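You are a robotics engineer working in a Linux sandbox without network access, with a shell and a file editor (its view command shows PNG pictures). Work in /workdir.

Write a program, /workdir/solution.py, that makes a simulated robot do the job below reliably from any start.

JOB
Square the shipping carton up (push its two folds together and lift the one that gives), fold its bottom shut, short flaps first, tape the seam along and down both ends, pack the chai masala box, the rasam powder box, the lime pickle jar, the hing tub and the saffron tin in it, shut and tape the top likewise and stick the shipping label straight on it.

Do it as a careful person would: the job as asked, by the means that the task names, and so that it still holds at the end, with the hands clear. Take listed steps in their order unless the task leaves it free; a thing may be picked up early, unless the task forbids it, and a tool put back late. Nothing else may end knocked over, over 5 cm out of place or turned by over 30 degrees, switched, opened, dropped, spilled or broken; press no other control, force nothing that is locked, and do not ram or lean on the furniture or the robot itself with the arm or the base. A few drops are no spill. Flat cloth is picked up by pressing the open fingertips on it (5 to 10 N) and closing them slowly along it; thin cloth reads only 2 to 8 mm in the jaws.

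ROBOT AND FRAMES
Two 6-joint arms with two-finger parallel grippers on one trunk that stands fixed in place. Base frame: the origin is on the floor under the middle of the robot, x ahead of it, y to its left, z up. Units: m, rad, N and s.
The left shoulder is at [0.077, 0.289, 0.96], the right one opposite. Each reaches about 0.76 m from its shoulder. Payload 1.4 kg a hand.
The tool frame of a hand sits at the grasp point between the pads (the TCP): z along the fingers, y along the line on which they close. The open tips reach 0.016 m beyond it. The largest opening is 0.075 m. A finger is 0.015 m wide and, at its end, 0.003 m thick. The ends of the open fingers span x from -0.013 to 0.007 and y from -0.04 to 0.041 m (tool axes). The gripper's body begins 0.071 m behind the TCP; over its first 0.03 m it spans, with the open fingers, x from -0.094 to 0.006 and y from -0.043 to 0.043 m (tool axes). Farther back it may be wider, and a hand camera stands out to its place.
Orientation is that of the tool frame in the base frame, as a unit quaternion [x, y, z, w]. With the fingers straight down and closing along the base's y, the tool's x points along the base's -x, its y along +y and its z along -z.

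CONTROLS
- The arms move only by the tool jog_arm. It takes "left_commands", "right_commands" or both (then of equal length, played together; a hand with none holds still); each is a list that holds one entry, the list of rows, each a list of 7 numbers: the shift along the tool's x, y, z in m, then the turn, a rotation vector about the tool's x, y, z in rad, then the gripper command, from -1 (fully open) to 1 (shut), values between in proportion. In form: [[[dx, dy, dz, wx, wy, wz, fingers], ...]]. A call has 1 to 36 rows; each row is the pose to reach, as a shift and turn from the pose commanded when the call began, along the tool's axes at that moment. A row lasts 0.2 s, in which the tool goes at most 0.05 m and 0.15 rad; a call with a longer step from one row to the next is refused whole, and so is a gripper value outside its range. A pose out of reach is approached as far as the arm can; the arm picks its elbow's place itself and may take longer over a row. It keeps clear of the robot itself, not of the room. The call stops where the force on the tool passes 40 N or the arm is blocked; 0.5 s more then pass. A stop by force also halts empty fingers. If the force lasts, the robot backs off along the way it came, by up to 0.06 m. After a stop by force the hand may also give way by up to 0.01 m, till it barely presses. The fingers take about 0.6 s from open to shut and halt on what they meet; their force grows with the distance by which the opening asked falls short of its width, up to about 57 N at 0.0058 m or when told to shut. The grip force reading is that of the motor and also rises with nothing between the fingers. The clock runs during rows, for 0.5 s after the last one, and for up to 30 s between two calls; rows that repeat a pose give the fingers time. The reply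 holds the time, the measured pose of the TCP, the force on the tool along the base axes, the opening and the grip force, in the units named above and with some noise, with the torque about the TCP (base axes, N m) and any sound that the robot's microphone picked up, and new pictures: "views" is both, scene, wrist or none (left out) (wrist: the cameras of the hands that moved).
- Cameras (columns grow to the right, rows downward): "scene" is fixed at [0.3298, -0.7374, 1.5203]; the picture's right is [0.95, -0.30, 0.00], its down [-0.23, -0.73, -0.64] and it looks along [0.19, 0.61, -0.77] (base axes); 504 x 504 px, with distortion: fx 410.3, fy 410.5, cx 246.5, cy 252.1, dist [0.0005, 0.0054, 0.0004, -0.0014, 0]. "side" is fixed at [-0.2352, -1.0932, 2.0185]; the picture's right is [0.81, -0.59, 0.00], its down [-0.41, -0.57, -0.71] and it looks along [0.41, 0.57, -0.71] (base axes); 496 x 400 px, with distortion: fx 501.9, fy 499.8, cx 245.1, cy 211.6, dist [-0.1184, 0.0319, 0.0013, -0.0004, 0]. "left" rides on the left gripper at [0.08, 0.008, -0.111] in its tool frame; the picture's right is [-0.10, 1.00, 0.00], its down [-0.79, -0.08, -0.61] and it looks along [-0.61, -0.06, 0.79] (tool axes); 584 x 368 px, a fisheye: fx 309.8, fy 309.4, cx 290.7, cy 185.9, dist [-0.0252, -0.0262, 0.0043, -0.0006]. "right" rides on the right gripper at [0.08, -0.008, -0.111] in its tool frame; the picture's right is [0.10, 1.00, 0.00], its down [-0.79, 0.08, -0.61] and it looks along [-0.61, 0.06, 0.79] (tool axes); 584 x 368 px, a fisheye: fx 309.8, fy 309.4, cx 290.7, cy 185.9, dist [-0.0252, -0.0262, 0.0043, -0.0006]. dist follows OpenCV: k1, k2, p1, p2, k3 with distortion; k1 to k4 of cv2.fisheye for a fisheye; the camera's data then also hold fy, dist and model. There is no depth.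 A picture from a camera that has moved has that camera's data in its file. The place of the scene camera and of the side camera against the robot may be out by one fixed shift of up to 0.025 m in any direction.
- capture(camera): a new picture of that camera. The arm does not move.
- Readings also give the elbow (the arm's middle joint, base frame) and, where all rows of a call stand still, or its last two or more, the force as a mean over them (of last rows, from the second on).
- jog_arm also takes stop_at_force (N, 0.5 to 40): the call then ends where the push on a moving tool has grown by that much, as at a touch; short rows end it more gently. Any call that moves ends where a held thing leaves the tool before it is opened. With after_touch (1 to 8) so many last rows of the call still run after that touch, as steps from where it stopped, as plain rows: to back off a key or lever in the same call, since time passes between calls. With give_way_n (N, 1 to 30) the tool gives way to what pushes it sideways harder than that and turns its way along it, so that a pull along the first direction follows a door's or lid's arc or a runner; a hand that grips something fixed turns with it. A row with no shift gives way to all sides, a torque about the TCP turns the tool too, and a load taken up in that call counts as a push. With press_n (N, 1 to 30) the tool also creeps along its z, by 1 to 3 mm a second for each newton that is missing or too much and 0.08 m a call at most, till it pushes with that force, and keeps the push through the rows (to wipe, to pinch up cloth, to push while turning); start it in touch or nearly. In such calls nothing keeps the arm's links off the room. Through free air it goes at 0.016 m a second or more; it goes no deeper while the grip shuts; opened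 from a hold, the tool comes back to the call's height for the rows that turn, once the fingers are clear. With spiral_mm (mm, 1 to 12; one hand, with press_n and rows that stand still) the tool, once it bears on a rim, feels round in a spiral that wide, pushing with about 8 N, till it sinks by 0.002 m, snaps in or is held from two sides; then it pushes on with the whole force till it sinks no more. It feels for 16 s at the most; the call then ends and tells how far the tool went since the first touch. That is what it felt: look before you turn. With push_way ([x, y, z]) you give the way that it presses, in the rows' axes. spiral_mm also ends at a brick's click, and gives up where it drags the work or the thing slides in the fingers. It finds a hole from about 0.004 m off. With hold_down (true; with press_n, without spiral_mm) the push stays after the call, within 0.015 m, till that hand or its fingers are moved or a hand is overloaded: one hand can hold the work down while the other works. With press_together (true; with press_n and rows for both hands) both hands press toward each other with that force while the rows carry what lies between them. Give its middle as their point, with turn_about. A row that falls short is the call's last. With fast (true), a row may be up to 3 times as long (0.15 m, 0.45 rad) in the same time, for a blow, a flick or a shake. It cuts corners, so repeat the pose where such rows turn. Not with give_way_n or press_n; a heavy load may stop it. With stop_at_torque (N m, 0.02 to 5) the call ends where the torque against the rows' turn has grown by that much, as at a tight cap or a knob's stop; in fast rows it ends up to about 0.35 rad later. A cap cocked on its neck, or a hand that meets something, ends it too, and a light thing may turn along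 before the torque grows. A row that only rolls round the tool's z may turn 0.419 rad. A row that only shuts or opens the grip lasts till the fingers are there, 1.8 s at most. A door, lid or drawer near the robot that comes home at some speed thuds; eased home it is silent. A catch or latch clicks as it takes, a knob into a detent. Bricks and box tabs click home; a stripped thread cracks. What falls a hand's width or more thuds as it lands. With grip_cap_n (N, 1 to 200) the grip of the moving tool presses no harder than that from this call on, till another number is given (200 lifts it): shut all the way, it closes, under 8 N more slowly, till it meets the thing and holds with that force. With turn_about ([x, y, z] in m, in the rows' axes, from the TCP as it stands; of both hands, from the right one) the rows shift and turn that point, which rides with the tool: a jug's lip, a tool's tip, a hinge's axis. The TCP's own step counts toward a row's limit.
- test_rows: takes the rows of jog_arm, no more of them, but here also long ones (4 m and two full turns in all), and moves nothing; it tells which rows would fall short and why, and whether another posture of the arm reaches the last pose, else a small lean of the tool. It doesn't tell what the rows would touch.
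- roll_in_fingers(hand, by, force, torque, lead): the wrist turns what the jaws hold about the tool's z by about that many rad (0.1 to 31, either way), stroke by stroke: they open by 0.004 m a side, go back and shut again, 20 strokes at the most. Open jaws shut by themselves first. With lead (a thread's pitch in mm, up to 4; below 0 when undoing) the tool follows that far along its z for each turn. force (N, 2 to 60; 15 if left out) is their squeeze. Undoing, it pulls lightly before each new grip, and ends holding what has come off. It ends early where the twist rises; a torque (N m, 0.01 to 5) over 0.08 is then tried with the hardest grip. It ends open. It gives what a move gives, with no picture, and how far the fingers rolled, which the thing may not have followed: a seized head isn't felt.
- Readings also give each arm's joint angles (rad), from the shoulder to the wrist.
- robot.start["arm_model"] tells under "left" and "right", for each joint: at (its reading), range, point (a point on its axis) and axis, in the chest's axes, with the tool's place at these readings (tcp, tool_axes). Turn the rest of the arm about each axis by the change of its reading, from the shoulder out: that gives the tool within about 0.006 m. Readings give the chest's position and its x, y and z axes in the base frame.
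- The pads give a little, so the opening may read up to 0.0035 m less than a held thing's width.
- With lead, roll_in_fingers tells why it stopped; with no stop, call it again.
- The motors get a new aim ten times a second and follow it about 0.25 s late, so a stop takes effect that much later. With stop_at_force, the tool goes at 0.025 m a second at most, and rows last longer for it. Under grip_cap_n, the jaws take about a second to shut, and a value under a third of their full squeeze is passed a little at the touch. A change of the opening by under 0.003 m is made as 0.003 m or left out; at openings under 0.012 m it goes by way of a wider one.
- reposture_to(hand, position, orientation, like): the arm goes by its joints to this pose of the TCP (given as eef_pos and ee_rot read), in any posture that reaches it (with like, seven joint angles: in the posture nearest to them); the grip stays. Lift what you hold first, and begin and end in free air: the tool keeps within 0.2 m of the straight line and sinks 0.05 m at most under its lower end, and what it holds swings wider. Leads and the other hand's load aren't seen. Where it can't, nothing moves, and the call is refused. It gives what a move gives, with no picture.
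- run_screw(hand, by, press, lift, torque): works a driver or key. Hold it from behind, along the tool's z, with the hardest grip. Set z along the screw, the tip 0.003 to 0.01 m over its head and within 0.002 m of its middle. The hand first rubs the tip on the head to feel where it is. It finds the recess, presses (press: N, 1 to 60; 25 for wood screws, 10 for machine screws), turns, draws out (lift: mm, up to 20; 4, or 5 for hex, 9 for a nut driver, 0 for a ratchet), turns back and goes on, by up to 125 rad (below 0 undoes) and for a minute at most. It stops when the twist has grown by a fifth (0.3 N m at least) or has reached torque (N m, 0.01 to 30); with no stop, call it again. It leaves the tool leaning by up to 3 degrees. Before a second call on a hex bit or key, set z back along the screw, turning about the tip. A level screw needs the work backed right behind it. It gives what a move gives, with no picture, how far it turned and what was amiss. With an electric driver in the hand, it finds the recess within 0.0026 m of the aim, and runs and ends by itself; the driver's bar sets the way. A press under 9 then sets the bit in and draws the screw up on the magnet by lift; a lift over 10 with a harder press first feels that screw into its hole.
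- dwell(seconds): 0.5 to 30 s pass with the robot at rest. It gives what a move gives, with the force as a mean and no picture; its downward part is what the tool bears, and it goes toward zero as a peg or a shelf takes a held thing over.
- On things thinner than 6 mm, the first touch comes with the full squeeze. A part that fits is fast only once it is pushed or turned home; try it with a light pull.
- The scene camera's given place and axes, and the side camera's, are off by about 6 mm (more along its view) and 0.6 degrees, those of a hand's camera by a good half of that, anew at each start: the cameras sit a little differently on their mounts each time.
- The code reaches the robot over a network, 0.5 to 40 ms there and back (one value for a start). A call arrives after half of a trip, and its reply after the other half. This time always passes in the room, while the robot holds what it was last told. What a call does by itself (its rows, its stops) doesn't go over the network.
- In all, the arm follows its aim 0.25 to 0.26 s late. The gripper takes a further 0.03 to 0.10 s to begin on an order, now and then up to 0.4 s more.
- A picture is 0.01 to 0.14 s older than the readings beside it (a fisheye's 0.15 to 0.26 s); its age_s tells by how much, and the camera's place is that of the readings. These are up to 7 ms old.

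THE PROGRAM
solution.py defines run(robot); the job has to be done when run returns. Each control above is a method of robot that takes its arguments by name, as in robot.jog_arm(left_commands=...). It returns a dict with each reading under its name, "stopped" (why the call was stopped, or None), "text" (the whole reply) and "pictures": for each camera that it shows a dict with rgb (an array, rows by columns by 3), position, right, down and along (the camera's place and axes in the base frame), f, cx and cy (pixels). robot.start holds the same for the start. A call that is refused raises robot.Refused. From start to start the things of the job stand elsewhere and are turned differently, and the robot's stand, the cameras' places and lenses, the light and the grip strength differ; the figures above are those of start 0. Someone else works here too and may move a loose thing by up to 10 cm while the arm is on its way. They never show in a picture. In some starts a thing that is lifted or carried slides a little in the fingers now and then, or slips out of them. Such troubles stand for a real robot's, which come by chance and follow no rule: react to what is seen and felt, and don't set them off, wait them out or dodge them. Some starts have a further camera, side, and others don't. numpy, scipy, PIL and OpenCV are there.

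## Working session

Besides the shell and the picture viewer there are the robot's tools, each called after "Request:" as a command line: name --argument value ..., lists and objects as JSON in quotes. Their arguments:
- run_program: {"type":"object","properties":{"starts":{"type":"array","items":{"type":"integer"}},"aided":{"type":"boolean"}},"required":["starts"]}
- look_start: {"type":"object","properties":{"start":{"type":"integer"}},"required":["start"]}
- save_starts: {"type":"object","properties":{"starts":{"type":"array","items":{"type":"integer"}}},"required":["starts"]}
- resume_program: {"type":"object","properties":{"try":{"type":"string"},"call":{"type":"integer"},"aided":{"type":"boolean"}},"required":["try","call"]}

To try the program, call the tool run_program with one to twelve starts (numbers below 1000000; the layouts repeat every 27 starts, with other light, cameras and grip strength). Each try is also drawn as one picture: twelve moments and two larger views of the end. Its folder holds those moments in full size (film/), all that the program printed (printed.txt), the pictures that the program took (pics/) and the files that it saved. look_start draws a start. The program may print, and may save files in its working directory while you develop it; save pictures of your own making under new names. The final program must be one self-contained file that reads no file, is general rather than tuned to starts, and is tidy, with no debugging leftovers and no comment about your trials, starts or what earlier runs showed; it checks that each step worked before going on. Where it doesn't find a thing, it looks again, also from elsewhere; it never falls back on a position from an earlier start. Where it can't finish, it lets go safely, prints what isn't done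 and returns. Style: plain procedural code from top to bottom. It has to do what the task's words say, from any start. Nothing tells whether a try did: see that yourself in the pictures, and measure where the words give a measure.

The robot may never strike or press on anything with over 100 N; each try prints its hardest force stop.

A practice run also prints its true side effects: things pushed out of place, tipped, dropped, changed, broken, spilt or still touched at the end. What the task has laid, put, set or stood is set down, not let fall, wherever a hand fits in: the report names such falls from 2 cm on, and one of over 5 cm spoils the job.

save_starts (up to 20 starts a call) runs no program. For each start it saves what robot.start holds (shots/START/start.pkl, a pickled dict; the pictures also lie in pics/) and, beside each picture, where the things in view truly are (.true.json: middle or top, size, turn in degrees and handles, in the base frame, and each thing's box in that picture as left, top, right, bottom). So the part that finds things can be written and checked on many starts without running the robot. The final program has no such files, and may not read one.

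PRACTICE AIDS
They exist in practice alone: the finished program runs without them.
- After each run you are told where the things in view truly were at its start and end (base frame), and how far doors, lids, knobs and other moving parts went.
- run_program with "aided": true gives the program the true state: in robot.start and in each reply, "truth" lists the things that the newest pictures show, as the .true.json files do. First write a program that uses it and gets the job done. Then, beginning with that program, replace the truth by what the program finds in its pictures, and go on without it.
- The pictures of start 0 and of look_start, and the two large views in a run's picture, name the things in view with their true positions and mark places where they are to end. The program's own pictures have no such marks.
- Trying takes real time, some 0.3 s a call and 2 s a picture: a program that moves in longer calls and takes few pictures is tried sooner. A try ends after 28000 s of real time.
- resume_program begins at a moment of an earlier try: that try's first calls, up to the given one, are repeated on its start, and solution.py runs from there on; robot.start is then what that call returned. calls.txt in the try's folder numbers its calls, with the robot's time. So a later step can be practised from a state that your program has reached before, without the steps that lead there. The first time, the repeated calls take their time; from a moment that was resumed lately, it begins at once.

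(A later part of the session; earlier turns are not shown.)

View /workdir/v/a.png

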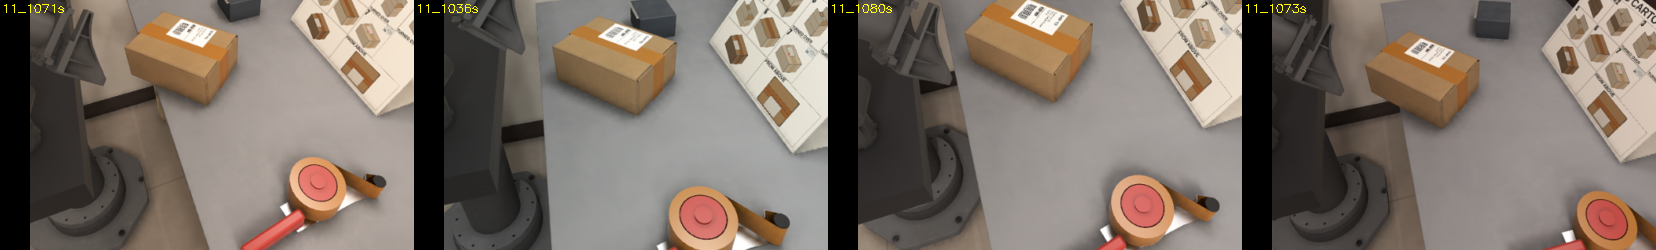

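Request:
run_program --starts '[164,169,173,177]'

```text
start 164: the program ran to its end; ended at 1081 s after 644 calls; force stops 0; side effects: none; picture: runs/135_start164/film.png
truly, at the start (base frame, m): chai masala box middle [0.431, 0.084, 0.777], turned 36.0 degrees; shipping carton inside top [0.474, -0.122, 0.828], turned -86.0 degrees; rasam powder box middle [0.422, 0.261, 0.777], turned 152.0 degrees; lime pickle jar middle [0.55, 0.096, 0.775], turned -81.0 degrees; hing tub middle [0.406, 0.172, 0.771], turned -52.0 degrees; saffron tin middle [0.601, 0.257, 0.758], turned 115.0 degrees; shipping label middle [0.686, 0.109, 0.815], turned -65.0 degrees; shipping carton left bottom flap middle [0.427, -0.091, 0.749], turned to 0.0 degrees (shut 90.0, open 0.0); shipping carton front bottom flap middle [0.425, -0.126, 0.742], turned to 0.0 degrees (shut 90.0, open 0.0); shipping carton left wall middle [0.516, -0.084, 0.749], turned to 2.0 degrees (shut 90.0, open 0.0); shipping carton back bottom flap middle [0.438, -0.295, 0.752], turned to 0.0 degrees (shut 90.0, open 0.0); shipping carton right bottom flap middle [0.444, -0.33, 0.745], turned to -0.0 degrees (shut 90.0, open 0.0); shipping carton back wall middle [0.531, -0.288, 0.752], turned to 178.0 degrees (shut 90.0, open 0.0); shipping carton left top flap middle [0.606, -0.077, 0.749], turned to 0.0 degrees (shut 90.0, open 0.0); shipping carton front top flap middle [0.612, -0.112, 0.742], turned to 0.0 degrees (shut 90.0, open 0.0); shipping carton right wall middle [0.534, -0.324, 0.745], turned to 2.0 degrees (shut 90.0, open 0.0)
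truly, at the end (base frame, m): shipping carton middle [0.475, -0.069, 0.792], turned -45.0 degrees; shipping label middle [0.44, -0.103, 0.845], turned -135.0 degrees; shipping carton left top flap middle [0.359, -0.075, 0.839], turned to 89.9 degrees (shut 90.0, open 0.0); shipping carton back top flap middle [0.384, -0.162, 0.843], turned to 90.0 degrees (shut 90.0, open 0.0); shipping carton back wall middle [0.353, -0.193, 0.792], turned to 90.8 degrees (shut 90.0, open 0.0); shipping carton left wall middle [0.328, -0.044, 0.792], turned to 89.2 degrees (shut 90.0, open 0.0); shipping carton right top flap middle [0.469, -0.187, 0.839], turned to 89.9 degrees (shut 90.0, open 0.0); shipping carton front top flap middle [0.444, -0.099, 0.843], turned to 90.1 degrees (shut 90.0, open 0.0); shipping carton back bottom flap middle [0.384, -0.162, 0.742], turned to 90.0 degrees (shut 90.0, open 0.0); shipping carton right wall middle [0.5, -0.217, 0.792], turned to 89.2 degrees (shut 90.0, open 0.0)
truly, parts that move: shipping carton left bottom flap turns from 90 (shut) to 0 (open) degrees: 0 at the start, 0 to 97.2 on the way, 89.7 at the end; shipping carton front bottom flap turns from 90 (shut) to 0 (open) degrees: 0 at the start, -2.2 to 90.3 on the way, 90 at the end; shipping carton left wall turns from 90 (shut) to 0 (open) degrees: 2 at the start, 2 to 103.6 on the way, 89.2 at the end; shipping carton back bottom flap turns from 90 (shut) to 0 (open) degrees: 0 at the start, -24.2 to 90.3 on the way, 90 at the end; shipping carton right bottom flap turns from 90 (shut) to 0 (open) degrees: -0 at the start, -0 to 101.5 on the way, 89.7 at the end; shipping carton back wall turns from 90 (shut) to 0 (open) degrees: 178 at the start, 45 to 178 on the way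, 90.8 at the end; shipping carton left top flap turns from 90 (shut) to 0 (open) degrees: 0 at the start, -0.2 to 95.6 on the way, 89.9 at the end; shipping carton front top flap turns from 90 (shut) to 0 (open) degrees: 0 at the start, -0.5 to 90.3 on the way, 90.1 at the end
The carton is packed, taped and labelled.

start 169: the program ran to its end; ended at 1058 s after 632 calls; force stops 1, the hardest at 40 N; side effects: none; picture: runs/135_start169/film.png
truly, at the start (base frame, m): chai masala box middle [0.361, 0.018, 0.777], turned -180.0 degrees; shipping carton inside top [0.399, -0.201, 0.828], turned -92.0 degrees; rasam powder box middle [0.565, 0.204, 0.777], turned -45.0 degrees; lime pickle jar middle [0.416, 0.086, 0.775], turned -152.0 degrees; hing tub middle [0.394, 0.248, 0.771], turned -164.0 degrees; saffron tin middle [0.404, 0.173, 0.758], turned 109.0 degrees; shipping label middle [0.627, 0.043, 0.815], turned -64.0 degrees; shipping carton left bottom flap middle [0.355, -0.165, 0.749], turned to 0.0 degrees (shut 90.0, open 0.0); shipping carton front bottom flap middle [0.35, -0.2, 0.742], turned to 0.0 degrees (shut 90.0, open 0.0); shipping carton left wall middle [0.445, -0.168, 0.749], turned to 2.0 degrees (shut 90.0, open 0.0); shipping carton back bottom flap middle [0.344, -0.369, 0.752], turned to 0.0 degrees (shut 90.0, open 0.0); shipping carton right bottom flap middle [0.347, -0.405, 0.745], turned to -0.0 degrees (shut 90.0, open 0.0); shipping carton back wall middle [0.438, -0.373, 0.752], turned to 178.0 degrees (shut 90.0, open 0.0); shipping carton left top flap middle [0.535, -0.171, 0.749], turned to 0.0 degrees (shut 90.0, open 0.0); shipping carton front top flap middle [0.538, -0.206, 0.742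], turned to 0.0 degrees (shut 90.0, open 0.0); shipping carton right wall middle [0.437, -0.408, 0.745], turned to 2.0 degrees (shut 90.0, open 0.0)
truly, at the end (base frame, m): shipping carton middle [0.472, -0.075, 0.792], turned -51.0 degrees; shipping label middle [0.428, -0.112, 0.845], turned -144.0 degrees; shipping carton left top flap middle [0.354, -0.068, 0.839], turned to 89.9 degrees (shut 90.0, open 0.0); shipping carton left wall middle [0.327, -0.034, 0.792], turned to 90.5 degrees (shut 90.0, open 0.0); shipping carton back top flap middle [0.369, -0.155, 0.843], turned to 90.0 degrees (shut 90.0, open 0.0); shipping carton back wall middle [0.336, -0.183, 0.792], turned to 89.5 degrees (shut 90.0, open 0.0); shipping carton right top flap middle [0.454, -0.19, 0.839], turned to 89.9 degrees (shut 90.0, open 0.0); shipping carton front top flap middle [0.438, -0.102, 0.843], turned to 90.2 degrees (shut 90.0, open 0.0); shipping carton back bottom flap middle [0.369, -0.155, 0.742], turned to 90.0 degrees (shut 90.0, open 0.0); shipping carton right wall middle [0.48, -0.223, 0.792], turned to 90.5 degrees (shut 90.0, open 0.0)
truly, parts that move: shipping carton left bottom flap turns from 90 (shut) to 0 (open) degrees: 0 at the start, -0.3 to 98.9 on the way, 89.7 at the end; shipping carton front bottom flap turns from 90 (shut) to 0 (open) degrees: 0 at the start, -2.2 to 90.3 on the way, 90 at the end; shipping carton left wall turns from 90 (shut) to 0 (open) degrees: 2 at the start, 2 to 111 on the way, 90.5 at the end; shipping carton back bottom flap turns from 90 (shut) to 0 (open) degrees: 0 at the start, -14.1 to 90.3 on the way, 90 at the end; shipping carton right bottom flap turns from 90 (shut) to 0 (open) degrees: -0 at the start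, -0.3 to 99.5 on the way, 89.7 at the end; shipping carton back wall turns from 90 (shut) to 0 (open) degrees: 178 at the start, 45 to 178 on the way, 89.5 at the end; shipping carton left top flap turns from 90 (shut) to 0 (open) degrees: 0 at the start, 0 to 97.6 on the way, 89.9 at the end; shipping carton front top flap turns from 90 (shut) to 0 (open) degrees: 0 at the start, 0 to 90.3 on the way, 90.2 at the end
The carton is packed, taped and labelled.

start 173: the program ran to its end; ended at 908 s after 533 calls; force stops 0; side effects: none; picture: runs/135_start173/film.png
truly, at the start (base frame, m): shipping carton middle [0.454, -0.17, 0.742], turned -103.0 degrees; chai masala box middle [0.296, 0.034, 0.777], turned -31.0 degrees; shipping carton inside top [0.41, -0.16, 0.828], turned -103.0 degrees; rasam powder box middle [0.467, 0.039, 0.777], turned 90.0 degrees; lime pickle jar middle [0.434, 0.175, 0.775], turned 84.0 degrees; hing tub middle [0.31, 0.129, 0.771], turned -20.0 degrees; saffron tin middle [0.629, 0.196, 0.758], turned 125.0 degrees; shipping label middle [0.568, 0.049, 0.815], turned -69.0 degrees; shipping carton left bottom flap middle [0.374, -0.116, 0.749], turned to 0.0 degrees (shut 90.0, open 0.0); shipping carton front bottom flap middle [0.362, -0.149, 0.742], turned to 0.0 degrees (shut 90.0, open 0.0); shipping carton left wall middle [0.462, -0.136, 0.749], turned to 2.0 degrees (shut 90.0, open 0.0); shipping carton back bottom flap middle [0.324, -0.314, 0.752], turned to 0.0 degrees (shut 90.0, open 0.0); shipping carton right bottom flap middle [0.32, -0.35, 0.745], turned to -0.0 degrees (shut 90.0, open 0.0); shipping carton back wall middle [0.416, -0.336, 0.752], turned to 178.0 degrees (shut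 90.0, open 0.0); shipping carton left top flap middle [0.549, -0.156, 0.749], turned to 0.0 degrees (shut 90.0, open 0.0); shipping carton right wall middle [0.408, -0.37, 0.745], turned to 2.0 degrees (shut 90.0, open 0.0)
truly, at the end (base frame, m): shipping carton middle [0.511, -0.121, 0.792], turned -91.0 degrees; chai masala box middle [0.457, -0.045, 0.785], turned -90.0 degrees; lime pickle jar middle [0.423, -0.148, 0.781], turned 16.0 degrees; shipping label middle [0.568, 0.049, 0.815], turned -69.0 degrees; shipping carton left top flap middle [0.425, -0.04, 0.841], turned to 87.9 degrees (shut 90.0, open 0.0); shipping carton right top flap middle [0.423, -0.197, 0.841], turned to 87.9 degrees (shut 90.0, open 0.0); shipping carton back top flap middle [0.371, -0.117, 0.87], turned to 52.1 degrees (shut 90.0, open 0.0); shipping carton left wall middle [0.426, 0.003, 0.792], turned to 90.5 degrees (shut 90.0, open 0.0); shipping carton right wall middle [0.422, -0.24, 0.792], turned to 90.5 degrees (shut 90.0, open 0.0); shipping carton back wall middle [0.337, -0.116, 0.792], turned to 89.5 degrees (shut 90.0, open 0.0); shipping carton front top flap middle [0.476, -0.12, 0.869], turned to 52.4 degrees (shut 90.0, open 0.0); shipping carton left bottom flap middle [0.425, -0.04, 0.745], turned to 89.7 degrees (shut 90.0, open 0.0); shipping carton right bottom flap middle [0.423, -0.197, 0.745], turned to 89.7 degrees (shut 90.0, open 0.0); shipping carton back bottom flap middle [0.38, -0.117, 0.742], turned to 90.0 degrees (shut 90.0, open 0.0); label feeder middle [0.592, 0.058, 0.777], turned -69.0 degrees; shipping carton front bottom flap middle [0.468, -0.12, 0.742], turned to 90.0 degrees (shut 90.0, open 0.0)
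truly, parts that move: shipping carton left bottom flap turns from 90 (shut) to 0 (open) degrees: 0 at the start, -0.3 to 95.6 on the way, 89.7 at the end; shipping carton front bottom flap turns from 90 (shut) to 0 (open) degrees: 0 at the start, -1.5 to 90.3 on the way, 90 at the end; shipping carton left wall turns from 90 (shut) to 0 (open) degrees: 2 at the start, 2 to 135 on the way, 90.5 at the end; shipping carton back bottom flap turns from 90 (shut) to 0 (open) degrees: 0 at the start, -16.4 to 90.3 on the way, 90 at the end; shipping carton right bottom flap turns from 90 (shut) to 0 (open) degrees: -0 at the start, -0.3 to 101 on the way, 89.7 at the end; shipping carton back wall turns from 90 (shut) to 0 (open) degrees: 178 at the start, 45 to 178 on the way, 89.5 at the end; shipping carton left top flap turns from 90 (shut) to 0 (open) degrees: 0 at the start, -0.1 to 96.2 on the way, 87.9 at the end; shipping carton right wall turns from 90 (shut) to 0 (open) degrees: 2 at the start, 2 to 135 on the way, 90.5 at the end
Stopped while taping the top: the tape would not stick. Not done: taping the top, sticking the label on, putting the tape gun back.

start 177: the program ran to its end; ended at 998 s after 586 calls; force stops 0; side effects: none; picture: runs/135_start177/film.png
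truly, at the start (base frame, m): chai masala box middle [0.477, 0.176, 0.777], turned 168.0 degrees; shipping carton inside top [0.469, -0.097, 0.828], turned -96.0 degrees; rasam powder box middle [0.466, 0.098, 0.777], turned -120.0 degrees; lime pickle jar middle [0.395, 0.278, 0.775], turned 2.0 degrees; hing tub middle [0.578, 0.133, 0.771], turned -150.0 degrees; saffron tin middle [0.628, 0.291, 0.758], turned 79.0 degrees; shipping label middle [0.708, 0.064, 0.815], turned -83.0 degrees; shipping carton left bottom flap middle [0.428, -0.058, 0.749], turned to 0.0 degrees (shut 90.0, open 0.0); shipping carton front bottom flap middle [0.42, -0.092, 0.742], turned to 0.0 degrees (shut 90.0, open 0.0); shipping carton back bottom flap middle [0.404, -0.262, 0.752], turned to 0.0 degrees (shut 90.0, open 0.0); shipping carton left wall middle [0.517, -0.067, 0.749], turned to 2.0 degrees (shut 90.0, open 0.0); shipping carton right bottom flap middle [0.404, -0.297, 0.745], turned to -0.0 degrees (shut 90.0, open 0.0); shipping carton back wall middle [0.497, -0.271, 0.752], turned to 178.0 degrees (shut 90.0, open 0.0); shipping carton right wall middle [0.494, -0.306, 0.745], turned to 2.0 degrees (shut 90.0, open 0.0); shipping carton left top flap middle [0.607, -0.075, 0.749], turned to 0.0 degrees (shut 90.0, open 0.0); shipping carton front top flap middle [0.607, -0.111, 0.742], turned to 0.0 degrees (shut 90.0, open 0.0)
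truly, at the end (base frame, m): shipping carton middle [0.499, -0.062, 0.792], turned -42.0 degrees; shipping label middle [0.468, -0.094, 0.845], turned -134.0 degrees; shipping carton left top flap middle [0.38, -0.073, 0.839], turned to 89.9 degrees (shut 90.0, open 0.0); shipping carton left wall middle [0.349, -0.044, 0.792], turned to 91.0 degrees (shut 90.0, open 0.0); shipping carton back top flap middle [0.409, -0.157, 0.843], turned to 90.0 degrees (shut 90.0, open 0.0); shipping carton back wall middle [0.38, -0.189, 0.792], turned to 89.0 degrees (shut 90.0, open 0.0); shipping carton front top flap middle [0.47, -0.094, 0.843], turned to 90.1 degrees (shut 90.0, open 0.0); shipping carton right top flap middle [0.498, -0.178, 0.839], turned to 89.9 degrees (shut 90.0, open 0.0); shipping carton back bottom flap middle [0.409, -0.157, 0.742], turned to 90.0 degrees (shut 90.0, open 0.0); shipping carton right wall middle [0.529, -0.208, 0.792], turned to 91.0 degrees (shut 90.0, open 0.0)
truly, parts that move: shipping carton left bottom flap turns from 90 (shut) to 0 (open) degrees: 0 at the start, 0 to 96.3 on the way, 89.7 at the end; shipping carton front bottom flap turns from 90 (shut) to 0 (open) degrees: 0 at the start, -1.5 to 90.3 on the way, 90 at the end; shipping carton back bottom flap turns from 90 (shut) to 0 (open) degrees: 0 at the start, -24.1 to 90.3 on the way, 90 at the end; shipping carton left wall turns from 90 (shut) to 0 (open) degrees: 2 at the start, 2 to 99.3 on the way, 91 at the end; shipping carton right bottom flap turns from 90 (shut) to 0 (open) degrees: -0 at the start, -0.5 to 95.7 on the way, 89.7 at the end; shipping carton back wall turns from 90 (shut) to 0 (open) degrees: 178 at the start, 45 to 178 on the way,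 89 at the end; shipping carton right wall turns from 90 (shut) to 0 (open) degrees: 2 at the start, 2 to 135 on the way, 91 at the end; shipping carton left top flap turns from 90 (shut) to 0 (open) degrees: 0 at the start, -1.5 to 97.5 on the way, 89.9 at the end
The carton is packed, taped and labelled.
```

View /workdir/runs/135_start173/film.png

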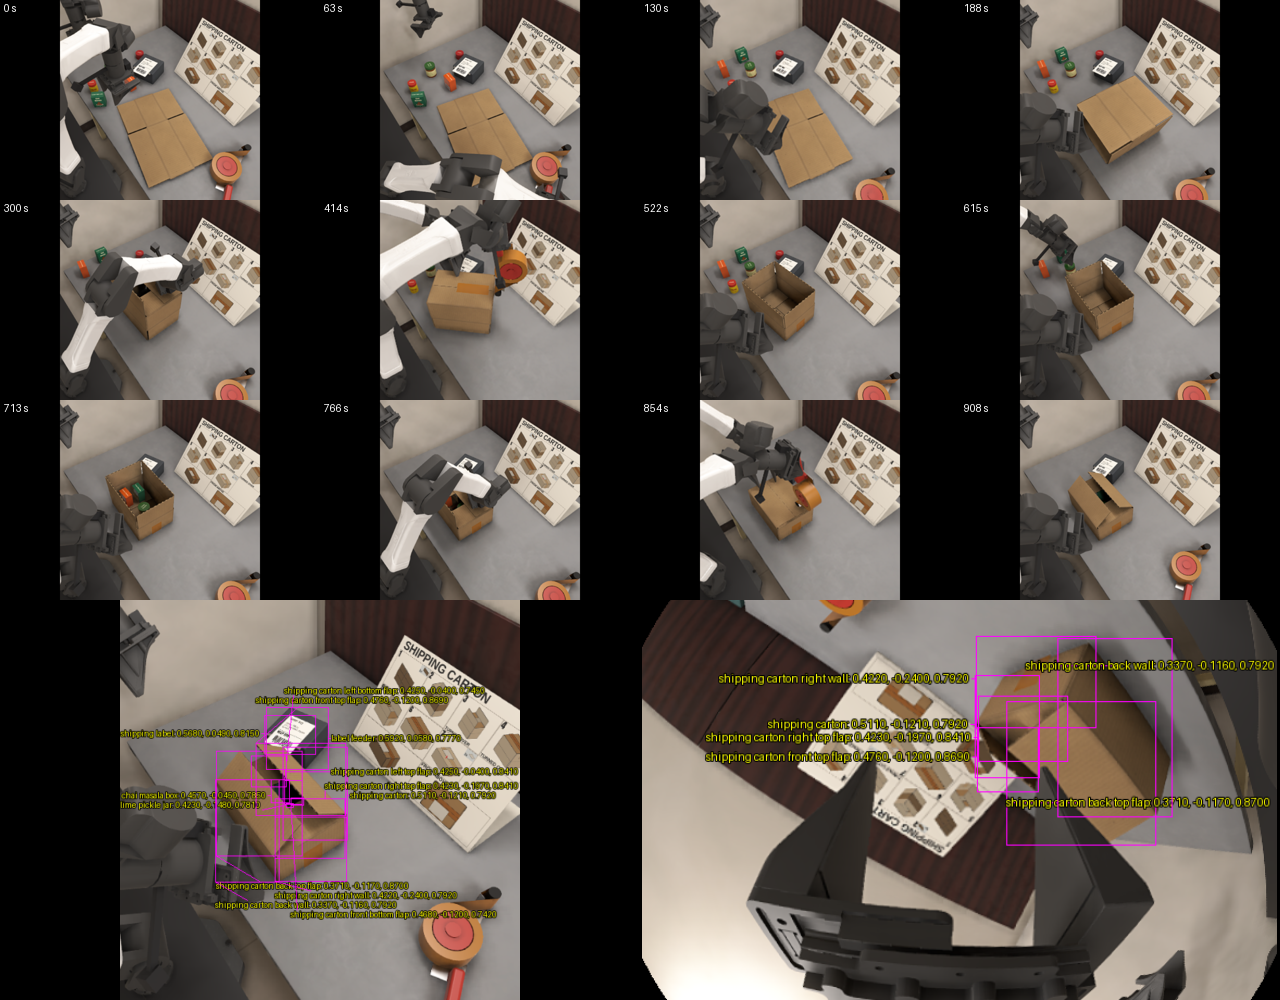

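```bash
cd /workdir; cat src/seal.py; ls runs/135_start173/pics | tail -50 | tr '\n' ' '
```

```text
from fold import *

# ---- Taping, and turning the carton over ----

# The tape sticks only near the seam; these shifts across it are tried in turn.
SEARCH = V(0, 0.011, -0.011, 0.022, -0.022)
# How far the roller goes down the end walls, and the places along the seam at which the tape is looked for.
LEG, TRACK = 0.04, np.r_[-0.158, -0.146, -0.134, np.linspace(-0.11, 0.11, 19), 0.134, 0.146, 0.158]


def roller_pose(box, u, z, pitch, along=0.0, down=0.0, v=0.0):
    """The right hand's pose with the gun's roller over the seam, nose down by some degrees, and its push."""
    A = rot(Z, box[1])
    R = A @ rot(X, deg(pitch)) @ np.column_stack([-Y, Z, -X])
    return spot(box, v, u, z) + R @ (G.grasp[0] - ROLLER), R @ G.grasp[1], 1.0, A @ V(0, along, -down)


def roller_at(box):
    """Where the roller is by the arm's readings: across, along and above the carton."""
    return (fingertip('right') - box[0]) @ rot(Z, box[1])


def rips(ways, **kw):
    """Moves the hands slowly; returns whether tape was heard to come off the roll."""
    G.heard = ''
    go(ways, **{'step': 0.008, 'turn': 0.08, **kw})
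    return 'rip' in G.heard


def tack():
    """Tapes the right half of the seam while the left hand holds the long flaps down."""
    box = (G.box.c, G.box.psi)
    for v in SEARCH:
        def at(u, z, *push):
            return roller_pose(box, u, z, 85, *push, v=v)
        travel({'right': at(-0.1, 0.05)}, pace=0.08)
        settle('right')
        G.spy.gun('tack')  # dev
        stuck = rips({'right': [at(-0.1, 0.016), at(-0.1, 0.014, 0, 5), at(-0.1, 0.014, 0, 10), at(-0.1, 0.014, 0, 10), at(-0.085, 0.014, 2, 10)]})
        G.spy.gun('tack pressed')  # dev
        stuck = stuck and rips({'right': [at(-0.01, 0.014, 2, 10)]})
        u = -0.01 if stuck else -0.085
        go({'right': [at(u, 0.014, 0, 4), at(u, 0.02), at(u - 0.01, 0.06), at(-0.1, 0.09), at(-0.17, 0.06)]}, step=0.02)
        if stuck:
            go({'left': [hold_pose(box, 0.002, 5), hold_pose(box, 0.004), hold_pose(box, 0.06)]}, step=0.015)
            see_box('left', free=('far', 'near'))
            if min(G.box.flaps['far'], G.box.flaps['near']) < 70:
                raise Trouble('the tape did not hold the flaps')
            set_box(far=90, near=90)
            return True
    raise Trouble('the tape would not stick')


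def end_pose(box, v=0.0, gap=0.0, push=0.0, up=0.0):
    """The left hand's shut fingertips on the left end wall."""
    A = rot(Z, box[1])
    return (*tip(spot(box, v, LONG / 2 + 0.005 + gap, up - 0.032), A @ lean(-90, 45, -90)), 1.0, -A @ Y * push)


def gun_clamp(box, off, gap=0.0, push=0.0, up=0.0):
    """The shut carton between the left fingertips and the gun's roller, which are off its middle so as to turn it."""
    return {'left': end_pose(box, off, gap, push, up), 'right': roller_pose(box, -0.134 - gap, up - 0.04, 85, push, v=-off)}


def finger_clamp(box, off, gap=0.0, push=0.0, up=0.0):
    """The open carton between both hands' fingertips."""
    return {h: clamp_pose(h, spot(box, SIDE[h] * off, 0, up - 0.045), box[1], 85, gap, push) for h in HANDS}


def taping_turn(x):
    """The carton's turn at which the gun reaches both its ends, by how far out it stands."""
    return deg(46 + 200 * (x - 0.43))


def slide_box(clamp, turn=lambda x: 0.0):
    """Slides the carton to the work place and turns it."""
    for attempt in range(4):
        c, psi, goal = G.box.c, G.box.psi, turn(G.work[0])
        near = np.abs(c[:2] - G.work).max() < 0.015 + 0.008 * attempt * (2 - G.box.legs)
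        if near and abs(psi - turn(c[0])) < deg(4 + attempt):
            return
        off = -0.008 * np.sign(goal - psi) * (abs(goal - psi) > deg(8))

        def at(k, *a):
            return clamp((c + (V(*G.work, c[2]) - c) * k, psi + (goal - psi) * k), off, *a)
        travel(at(0, 0.03), grip=1.0, pace=0.08)
        together([at(0), at(0, 0, 2), at(0, 0, 3.5)], step=0.008)
        together([at(k, 0, 3.5) for k in (0.2, 0.4, 0.6, 0.8, 1, 1)], step=0.012, turn=0.07)
        make_good(at(1, 0, 3.5))
        together([at(1), at(1, 0.025), at(1, 0.03, 0, 0.05)], step=0.015)
        set_box(c=G.work, psi=goal)
        see_box(*(h for h in HANDS if not G.load[h]))


def sight_gun(box):
    """Holds the gun over the carton and measures how it sits in the hand."""
    travel({'right': roller_pose(box, -0.02, 0.04, 68)}, pace=0.08)
    travel({'left': LOOKOUT['left']}, grip=1.0, hold=2)
    settle('right')
    cams = [dict(cam, arms=cam['arms'][:18]) for cam in map(snap, ('left', *G.watchers))]
    p, R = pose('right')
    A = R @ G.grasp[1].T

    def gun(x):
        return p + A @ (x[:3] - G.grasp[0]), A @ turned(V(x[3], x[4], 0))

    def shape(x):
        at, B = gun(x)
        return {kind: [at + lump @ B.T] for kind, lump in (('tape red / drab paper', ROLL), ('red / drab paper tape', HUB), ('red / drab paper', HANDLE))}
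    x, pure, full = match(cams, shape, np.zeros(5), (0.005, 0.005, 0.005, 0.02, 0.04), 0.03)
    G.spy.gun('before sight')  # dev
    log('   sighted', (x[:3] * 1000).round(), np.degrees(x[3:]).round(1), pure, full)  # dev
    if pure > 0.85 and full > 0.3:
        at, B = gun(x - V(0.003, -0.002, 0, 0, 0))
        carry_gun((B.T @ (p - at), B.T @ R))
    G.spy.gun('sighted')  # dev
    go({'right': [roller_pose(box, -0.1, 0.06, 70), roller_pose(box, -0.17, 0.05, 76)]}, step=0.025)


def brace_pose(box, gap=0.0, down=0.0, along=0.0):
    """The left hand astride the far edge, with one pad on the top."""
    R = rot(Z, box[1]) @ lean(-135, 42, -90)
    p = spot(box, 0.058, 0.02, 0.002 + gap) - R @ V(0, -0.0375, 0.016)
    return p, R, -1.0, lasting('left', p, R, rot(Z, box[1]) @ V(0, along, -down))


def roll_wall(box, s, start, end, pitch, guess):
    """Rolls over the left (1) or right (-1) end wall, farther to the side each time till the tape sticks. Returns where across it did, or None."""
    for side in guess + SEARCH:
        def at(u, z, push, trim=np.zeros(3)):
            return {'right': roller_pose(box, s * u, z + trim[2], pitch, -s * push, v=side + trim[0]), 'left': brace_pose(box, 0, 18, s * push * 0.35)}
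        together([at(0.143, start, 0)], step=0.012)
        settle('right', tol=0.004)
        G.heard, trim = '', np.zeros(3)
        together([at(0.134, start, push) for push in (1, 3.5, 6)], step=0.006)
        for z in (start, end):
            together([at(0.134, z, 8, trim)] * 2, step=0.006)
            G.spy.gun('leg')  # dev
            off = V(side, 0, z) - roller_at(box) * (1, 0, 1)
            if np.abs(off).max() > 0.004:
                trim = np.clip(trim + off, -0.012, 0.012)
                together([at(0.134, z, 8, trim)] * 2, step=0.004)
                G.spy.gun('leg trimmed')  # dev
        firm = s * roller_at(box)[1] > 0.105
        together([at(0.134, end, 4, trim), at(0.136, end, 0), at(0.144, end, 0)], step=0.008)
        if not firm:
            break
        if 'rip' in G.heard:
            return side
    return None


def roll_top(box, side):
    """Takes the tape over the right edge, along the seam and over the left edge.

    Returns how much higher than expected the roller ran, or None if the tape did not come off the roll all the way."""
    def at(*a, trim=0.0):
        return roller_pose(box, *a, v=side + trim)
    go({'right': [at(-0.142, 0.033, 76)]}, step=0.012)
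    settle('right', tol=0.004)
    go({'right': [at(-0.106, 0.033, 75), at(-0.103, 0.014, 74), at(-0.103, 0.014, 74, 0, 5), at(-0.103, 0.014, 74, 0, 9)]}, step=0.008)
    trim, rise = -0.005, 0.0
    for u, pitch in ((-0.03, 68), (0.04, 57), (0.116, 42)):
        G.spy.gun('top')  # dev
        v, _, z = roller_at(box)
        trim, rise = np.clip(trim + 0.7 * (side - v), -0.012, 0.012), np.clip(z - 0.016, -0.004, 0.012)
        if z < 0.002 or not rips({'right': [at(u, 0.014 + rise, pitch, 1, 9, trim=trim)]}):
            return None
    go({'right': [at(0.116, 0.014 + rise, 42, 0, 4, trim=trim), at(0.118, 0.022 + rise, 40), at(0.147, 0.022 + rise, 40)]}, step=0.008)
    return rise


def strip(shift):
    """One strip of tape up the right end, along the seam and down the left end, while the left hand holds the carton. Returns whether it is down.

    Pressed on the top, the gun yields away from the hand; the roller is aimed that much nearer, and by some shift."""
    box = (G.box.c, G.box.psi)

    def at(*a):
        return roller_pose(box, *a)
    sight_gun(box)
    travel({'left': brace_pose(box, 0.03)}, grip=-1.0)
    settle('left')
    G.point['left'] = V(0, -0.0375, 0.016)
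    go({'left': [brace_pose(box, 0.002)] + [brace_pose(box, 0, down) for down in (6, 12, 18, 18)]}, step=0.01)
    travel({'right': at(-0.155, -LEG, 84)}, pace=0.08)
    side = roll_wall(box, -1, -LEG, -0.008, 84, 0.0)
    rise = None if side is None else roll_top(box, 1.3 * side + shift - (0.008 if G.box.legs else 0.003))
    laid = rise is not None and roll_wall(box, 1, rise - 0.008, rise - LEG, 40, 1.3 * side) is not None
    u = roller_at(box)[1]
    u, pitch = u + 0.012 * np.sign(u), np.interp(u, (-0.14, 0.14), (80, 48))
    go({'right': [(*aim('right'), 1.0, 0 * Z), at(u, max(-0.03, roller_at(box)[2] + 0.01), pitch), at(u, 0.09, max(70, pitch))]}, step=0.015)
    go({'left': [brace_pose(box, 0, 12), brace_pose(box, 0, 6), brace_pose(box), brace_pose(box, 0.04)]}, step=0.02)
    unload('left')
    travel({'left': LOOKOUT['left']})
    go({'right': [at(min(u, 0), 0.07, 70), at(-0.17, 0.06, 70)]}, step=0.025)
    see_box('left')
    log('   laid', laid, ''.join(' +-'[k] for k in tape_seen(np.arange(-0.19, 0.191, 0.01))), ''.join(' +-'[k] for k in tape_seen(TRACK)))  # dev
    return laid and (tape_seen(TRACK) < 0).sum() < 2


def seal():
    """Tapes the seam that is on top; for that the carton is turned so that the gun reaches both ends."""
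    def work():
        if tacked:
            leave('left')
            see_box('left')
        fetch_gun()
        if not tacked:
            tacked.append(tack())
        if not any(laid):
            slide_box(gun_clamp, taping_turn)
            laid.append(strip(shift))
        if any(laid) and G.box.legs:
            slide_box(gun_clamp)
        lay_gun(G.rack)
    tacked, laid = [], []
    for shift in (0.0, 0.006, -0.006, 0.0):
        with_gun(work)
        if any(laid):
            return
    raise Trouble('the tape is not down all along')


def clamp_pose(h, p, psi, turn, gap=0.0, squeeze=0.0):
    """Shut fingertips on an end wall, on an axis through p that the carton can swing round; the hand is turned about that axis."""
    A, s = rot(Z, psi), SIDE[h]
    start, tilt, roll = (60, 55 - turn / 8, 0) if h == 'left' else (75, 45, 180)
    R = A @ rot(Y, deg(turn - start)) @ lean(-90 * s, tilt, roll)
    return (*tip(p + A @ Y * s * (0.128 + gap), R), 1.0, -s * squeeze * A @ Y)


def flip():
    """Turns the carton over: held near its open end, it swings round as it is lifted, and is set down on its taped bottom."""
    def at(p, psi, *a):
        return {h: clamp_pose(h, p, psi, *a) for h in HANDS}

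    def over(dx, z, *a):
        return at(V(G.work[0] + dx, G.work[1], TABLE + z), 0.0, *a)
    box, G.work = see_box(*HANDS), G.packing
    for across, high in ((-0.026, 0.1), (-0.03, 0.097), (-0.022, 0.102)):
        p = V(*spot(box, across, 0, 0)[:2], TABLE + high)
        travel(at(p, box[1], 0, 0.026), grip=1.0)
        settle(*HANDS)
        together([at(p, box[1], 0, 0, squeeze) for squeeze in (0, 2, 5, 10, 10)], step=0.008)
        log('   clamp', *(((fingertip(h) - p) * 1000).round() for h in HANDS))  # dev
        aloft = [over(-0.02, 0.175, turn, 0, 10) for turn in (0, 0, 0, 0, 0, 0, 45, 45, 85, 85, 85)]
        together([over(-0.024, 0.14, 0, 0, 10)] + aloft, step=0.008)
        together([over(-0.02, 0.14, 85, 0, 10), over(0.01, 0.12, 85, 0, 10), over(0.035, 0.087, 85, 0, 10)], step=0.008)
        together([over(0.035, 0.087, 85, 0, 5), over(0.035, 0.087, 85), over(0.035, 0.1, 85, 0.03)], step=0.008)
        set_box(c=G.work, psi=0.0, skew=0.0, legs=False, **dict.fromkeys(SIDES, 0))
        box = see_box(*HANDS, free=HANDS)
        log('   legs', tape_seen(V(-0.215, -0.205, -0.195, 0.195, 0.205, 0.215)))  # dev
        if G.box.sure > 0.9 and tape_seen(V(-0.215, -0.205, -0.195, 0.195, 0.205, 0.215)).sum() > 0:
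            straighten()
            return slide_box(finger_clamp)
    raise Trouble('the carton did not come to stand on its bottom')
459_right.json 459_right.png 460_scene.json 460_scene.png 461_side.json 461_side.png 470_left.json 470_left.png 471_scene.json 471_scene.png 472_side.json 472_side.png 478_scene.json 478_scene.png 479_side.json 479_side.png 480_right.json 480_right.png 486_left.json 486_left.png 487_scene.json 487_scene.png 488_side.json 488_side.png 489_right.json 489_right.png 498_right.json 498_right.png 499_scene.json 499_scene.png 500_side.json 500_side.png 505_right.json 505_right.png 506_scene.json 506_scene.png 507_side.json 507_side.png 549_right.json 549_right.png 550_scene.json 550_scene.png 551_side.json 551_side.png 553_right.json 553_right.png 554_scene.json 554_scene.png 555_side.json 555_side.png 
```

```bash
cd /workdir; tail -100 runs/135_start173/calls.txt | cut -c1-150
```

```text
434 732.4 s jog_arm
435 734.3 s jog_arm
436 738.1 s jog_arm
437 738.1 s capture
438 738.1 s capture
439 738.1 s capture
440 741.4 s jog_arm
441 745.0 s jog_arm
442 748.0 s jog_arm
443 750.5 s jog_arm
444 753.0 s jog_arm
445 753.0 s capture
446 753.1 s capture
447 753.1 s capture
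448 754.5 s jog_arm
449 755.6 s jog_arm
450 758.0 s jog_arm
451 759.9 s jog_arm
452 765.9 s jog_arm
453 765.9 s capture
454 766.0 s capture
455 766.0 s capture
456 766.0 s capture
457 770.2 s jog_arm
458 773.4 s jog_arm
459 778.1 s jog_arm
460 780.8 s jog_arm
461 784.3 s jog_arm
462 788.5 s jog_arm
463 790.8 s jog_arm
464 796.5 s jog_arm
465 796.6 s capture
466 796.6 s capture
467 796.6 s capture
468 804.5 s jog_arm
469 806.4 s jog_arm
470 807.4 s jog_arm
471 808.4 s jog_arm
472 808.4 s capture
473 808.4 s capture
474 808.4 s capture
475 810.3 s jog_arm
476 811.2 s jog_arm
477 812.1 s jog_arm
478 813.2 s jog_arm
479 814.9 s jog_arm
480 822.1 s jog_arm
481 823.0 s jog_arm
482 823.9 s jog_arm
483 826.9 s jog_arm
484 829.6 s jog_arm
485 831.1 s jog_arm
486 832.1 s jog_arm
487 833.0 s jog_arm
488 835.9 s jog_arm
489 838.7 s jog_arm
490 840.2 s jog_arm
491 841.1 s jog_arm
492 842.1 s jog_arm
493 844.6 s jog_arm
494 847.3 s jog_arm
495 848.9 s jog_arm
496 849.8 s jog_arm
497 850.7 s jog_arm
498 853.6 s jog_arm
499 856.4 s jog_arm
500 857.9 s jog_arm
501 858.9 s jog_arm
502 861.4 s jog_arm
503 864.1 s jog_arm
504 866.0 s jog_arm
505 868.2 s jog_arm
506 874.8 s jog_arm
507 875.8 s jog_arm
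508 876.9 s jog_arm
509 877.8 s jog_arm
510 878.9 s jog_arm
511 880.1 s jog_arm
512 881.3 s jog_arm
513 882.2 s jog_arm
514 883.3 s jog_arm
515 883.3 s capture
516 883.4 s capture
517 883.4 s capture
518 890.1 s jog_arm
519 890.1 s capture
520 890.1 s capture
521 890.2 s capture
522 892.0 s jog_arm
523 892.9 s jog_arm
524 893.9 s jog_arm
525 895.0 s jog_arm
526 896.5 s jog_arm
527 898.5 s jog_arm
528 899.4 s jog_arm
529 900.5 s jog_arm
530 901.5 s jog_arm
531 902.6 s jog_arm
532 903.7 s jog_arm
533 908.3 s jog_arm
```

```bash
cd /workdir; ls runs/135_start173/film; python3 - <<'E'
import cv2, numpy as np, glob
r='/workdir/runs/135_start173/'
fs=[r+'pics/498_right.png',r+'pics/505_right.png',r+'pics/549_right.png',r+'pics/553_right.png']
a=[cv2.imread(f) for f in fs]
top=np.vstack([np.hstack(a[:2]),np.hstack(a[2:])])
cv2.imwrite('v/a.png',top)
f=glob.glob(r+'film/10_*')[0]
b=[cv2.resize(cv2.imread(x)[120:380,130:390],None,fx=2.3,fy=2.3,interpolation=cv2.INTER_CUBIC) for x in (r+'pics/499_scene.png',f,r+'pics/550_scene.png')]
cv2.imwrite('v/b.png',np.hstack(b))
E
```

```text
00_0s.png
01_63s.png
02_130s.png
03_188s.png
04_300s.png
05_414s.png
06_522s.png
07_615s.png
08_713s.png
09_766s.png
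10_854s.png
11_908s.png
```

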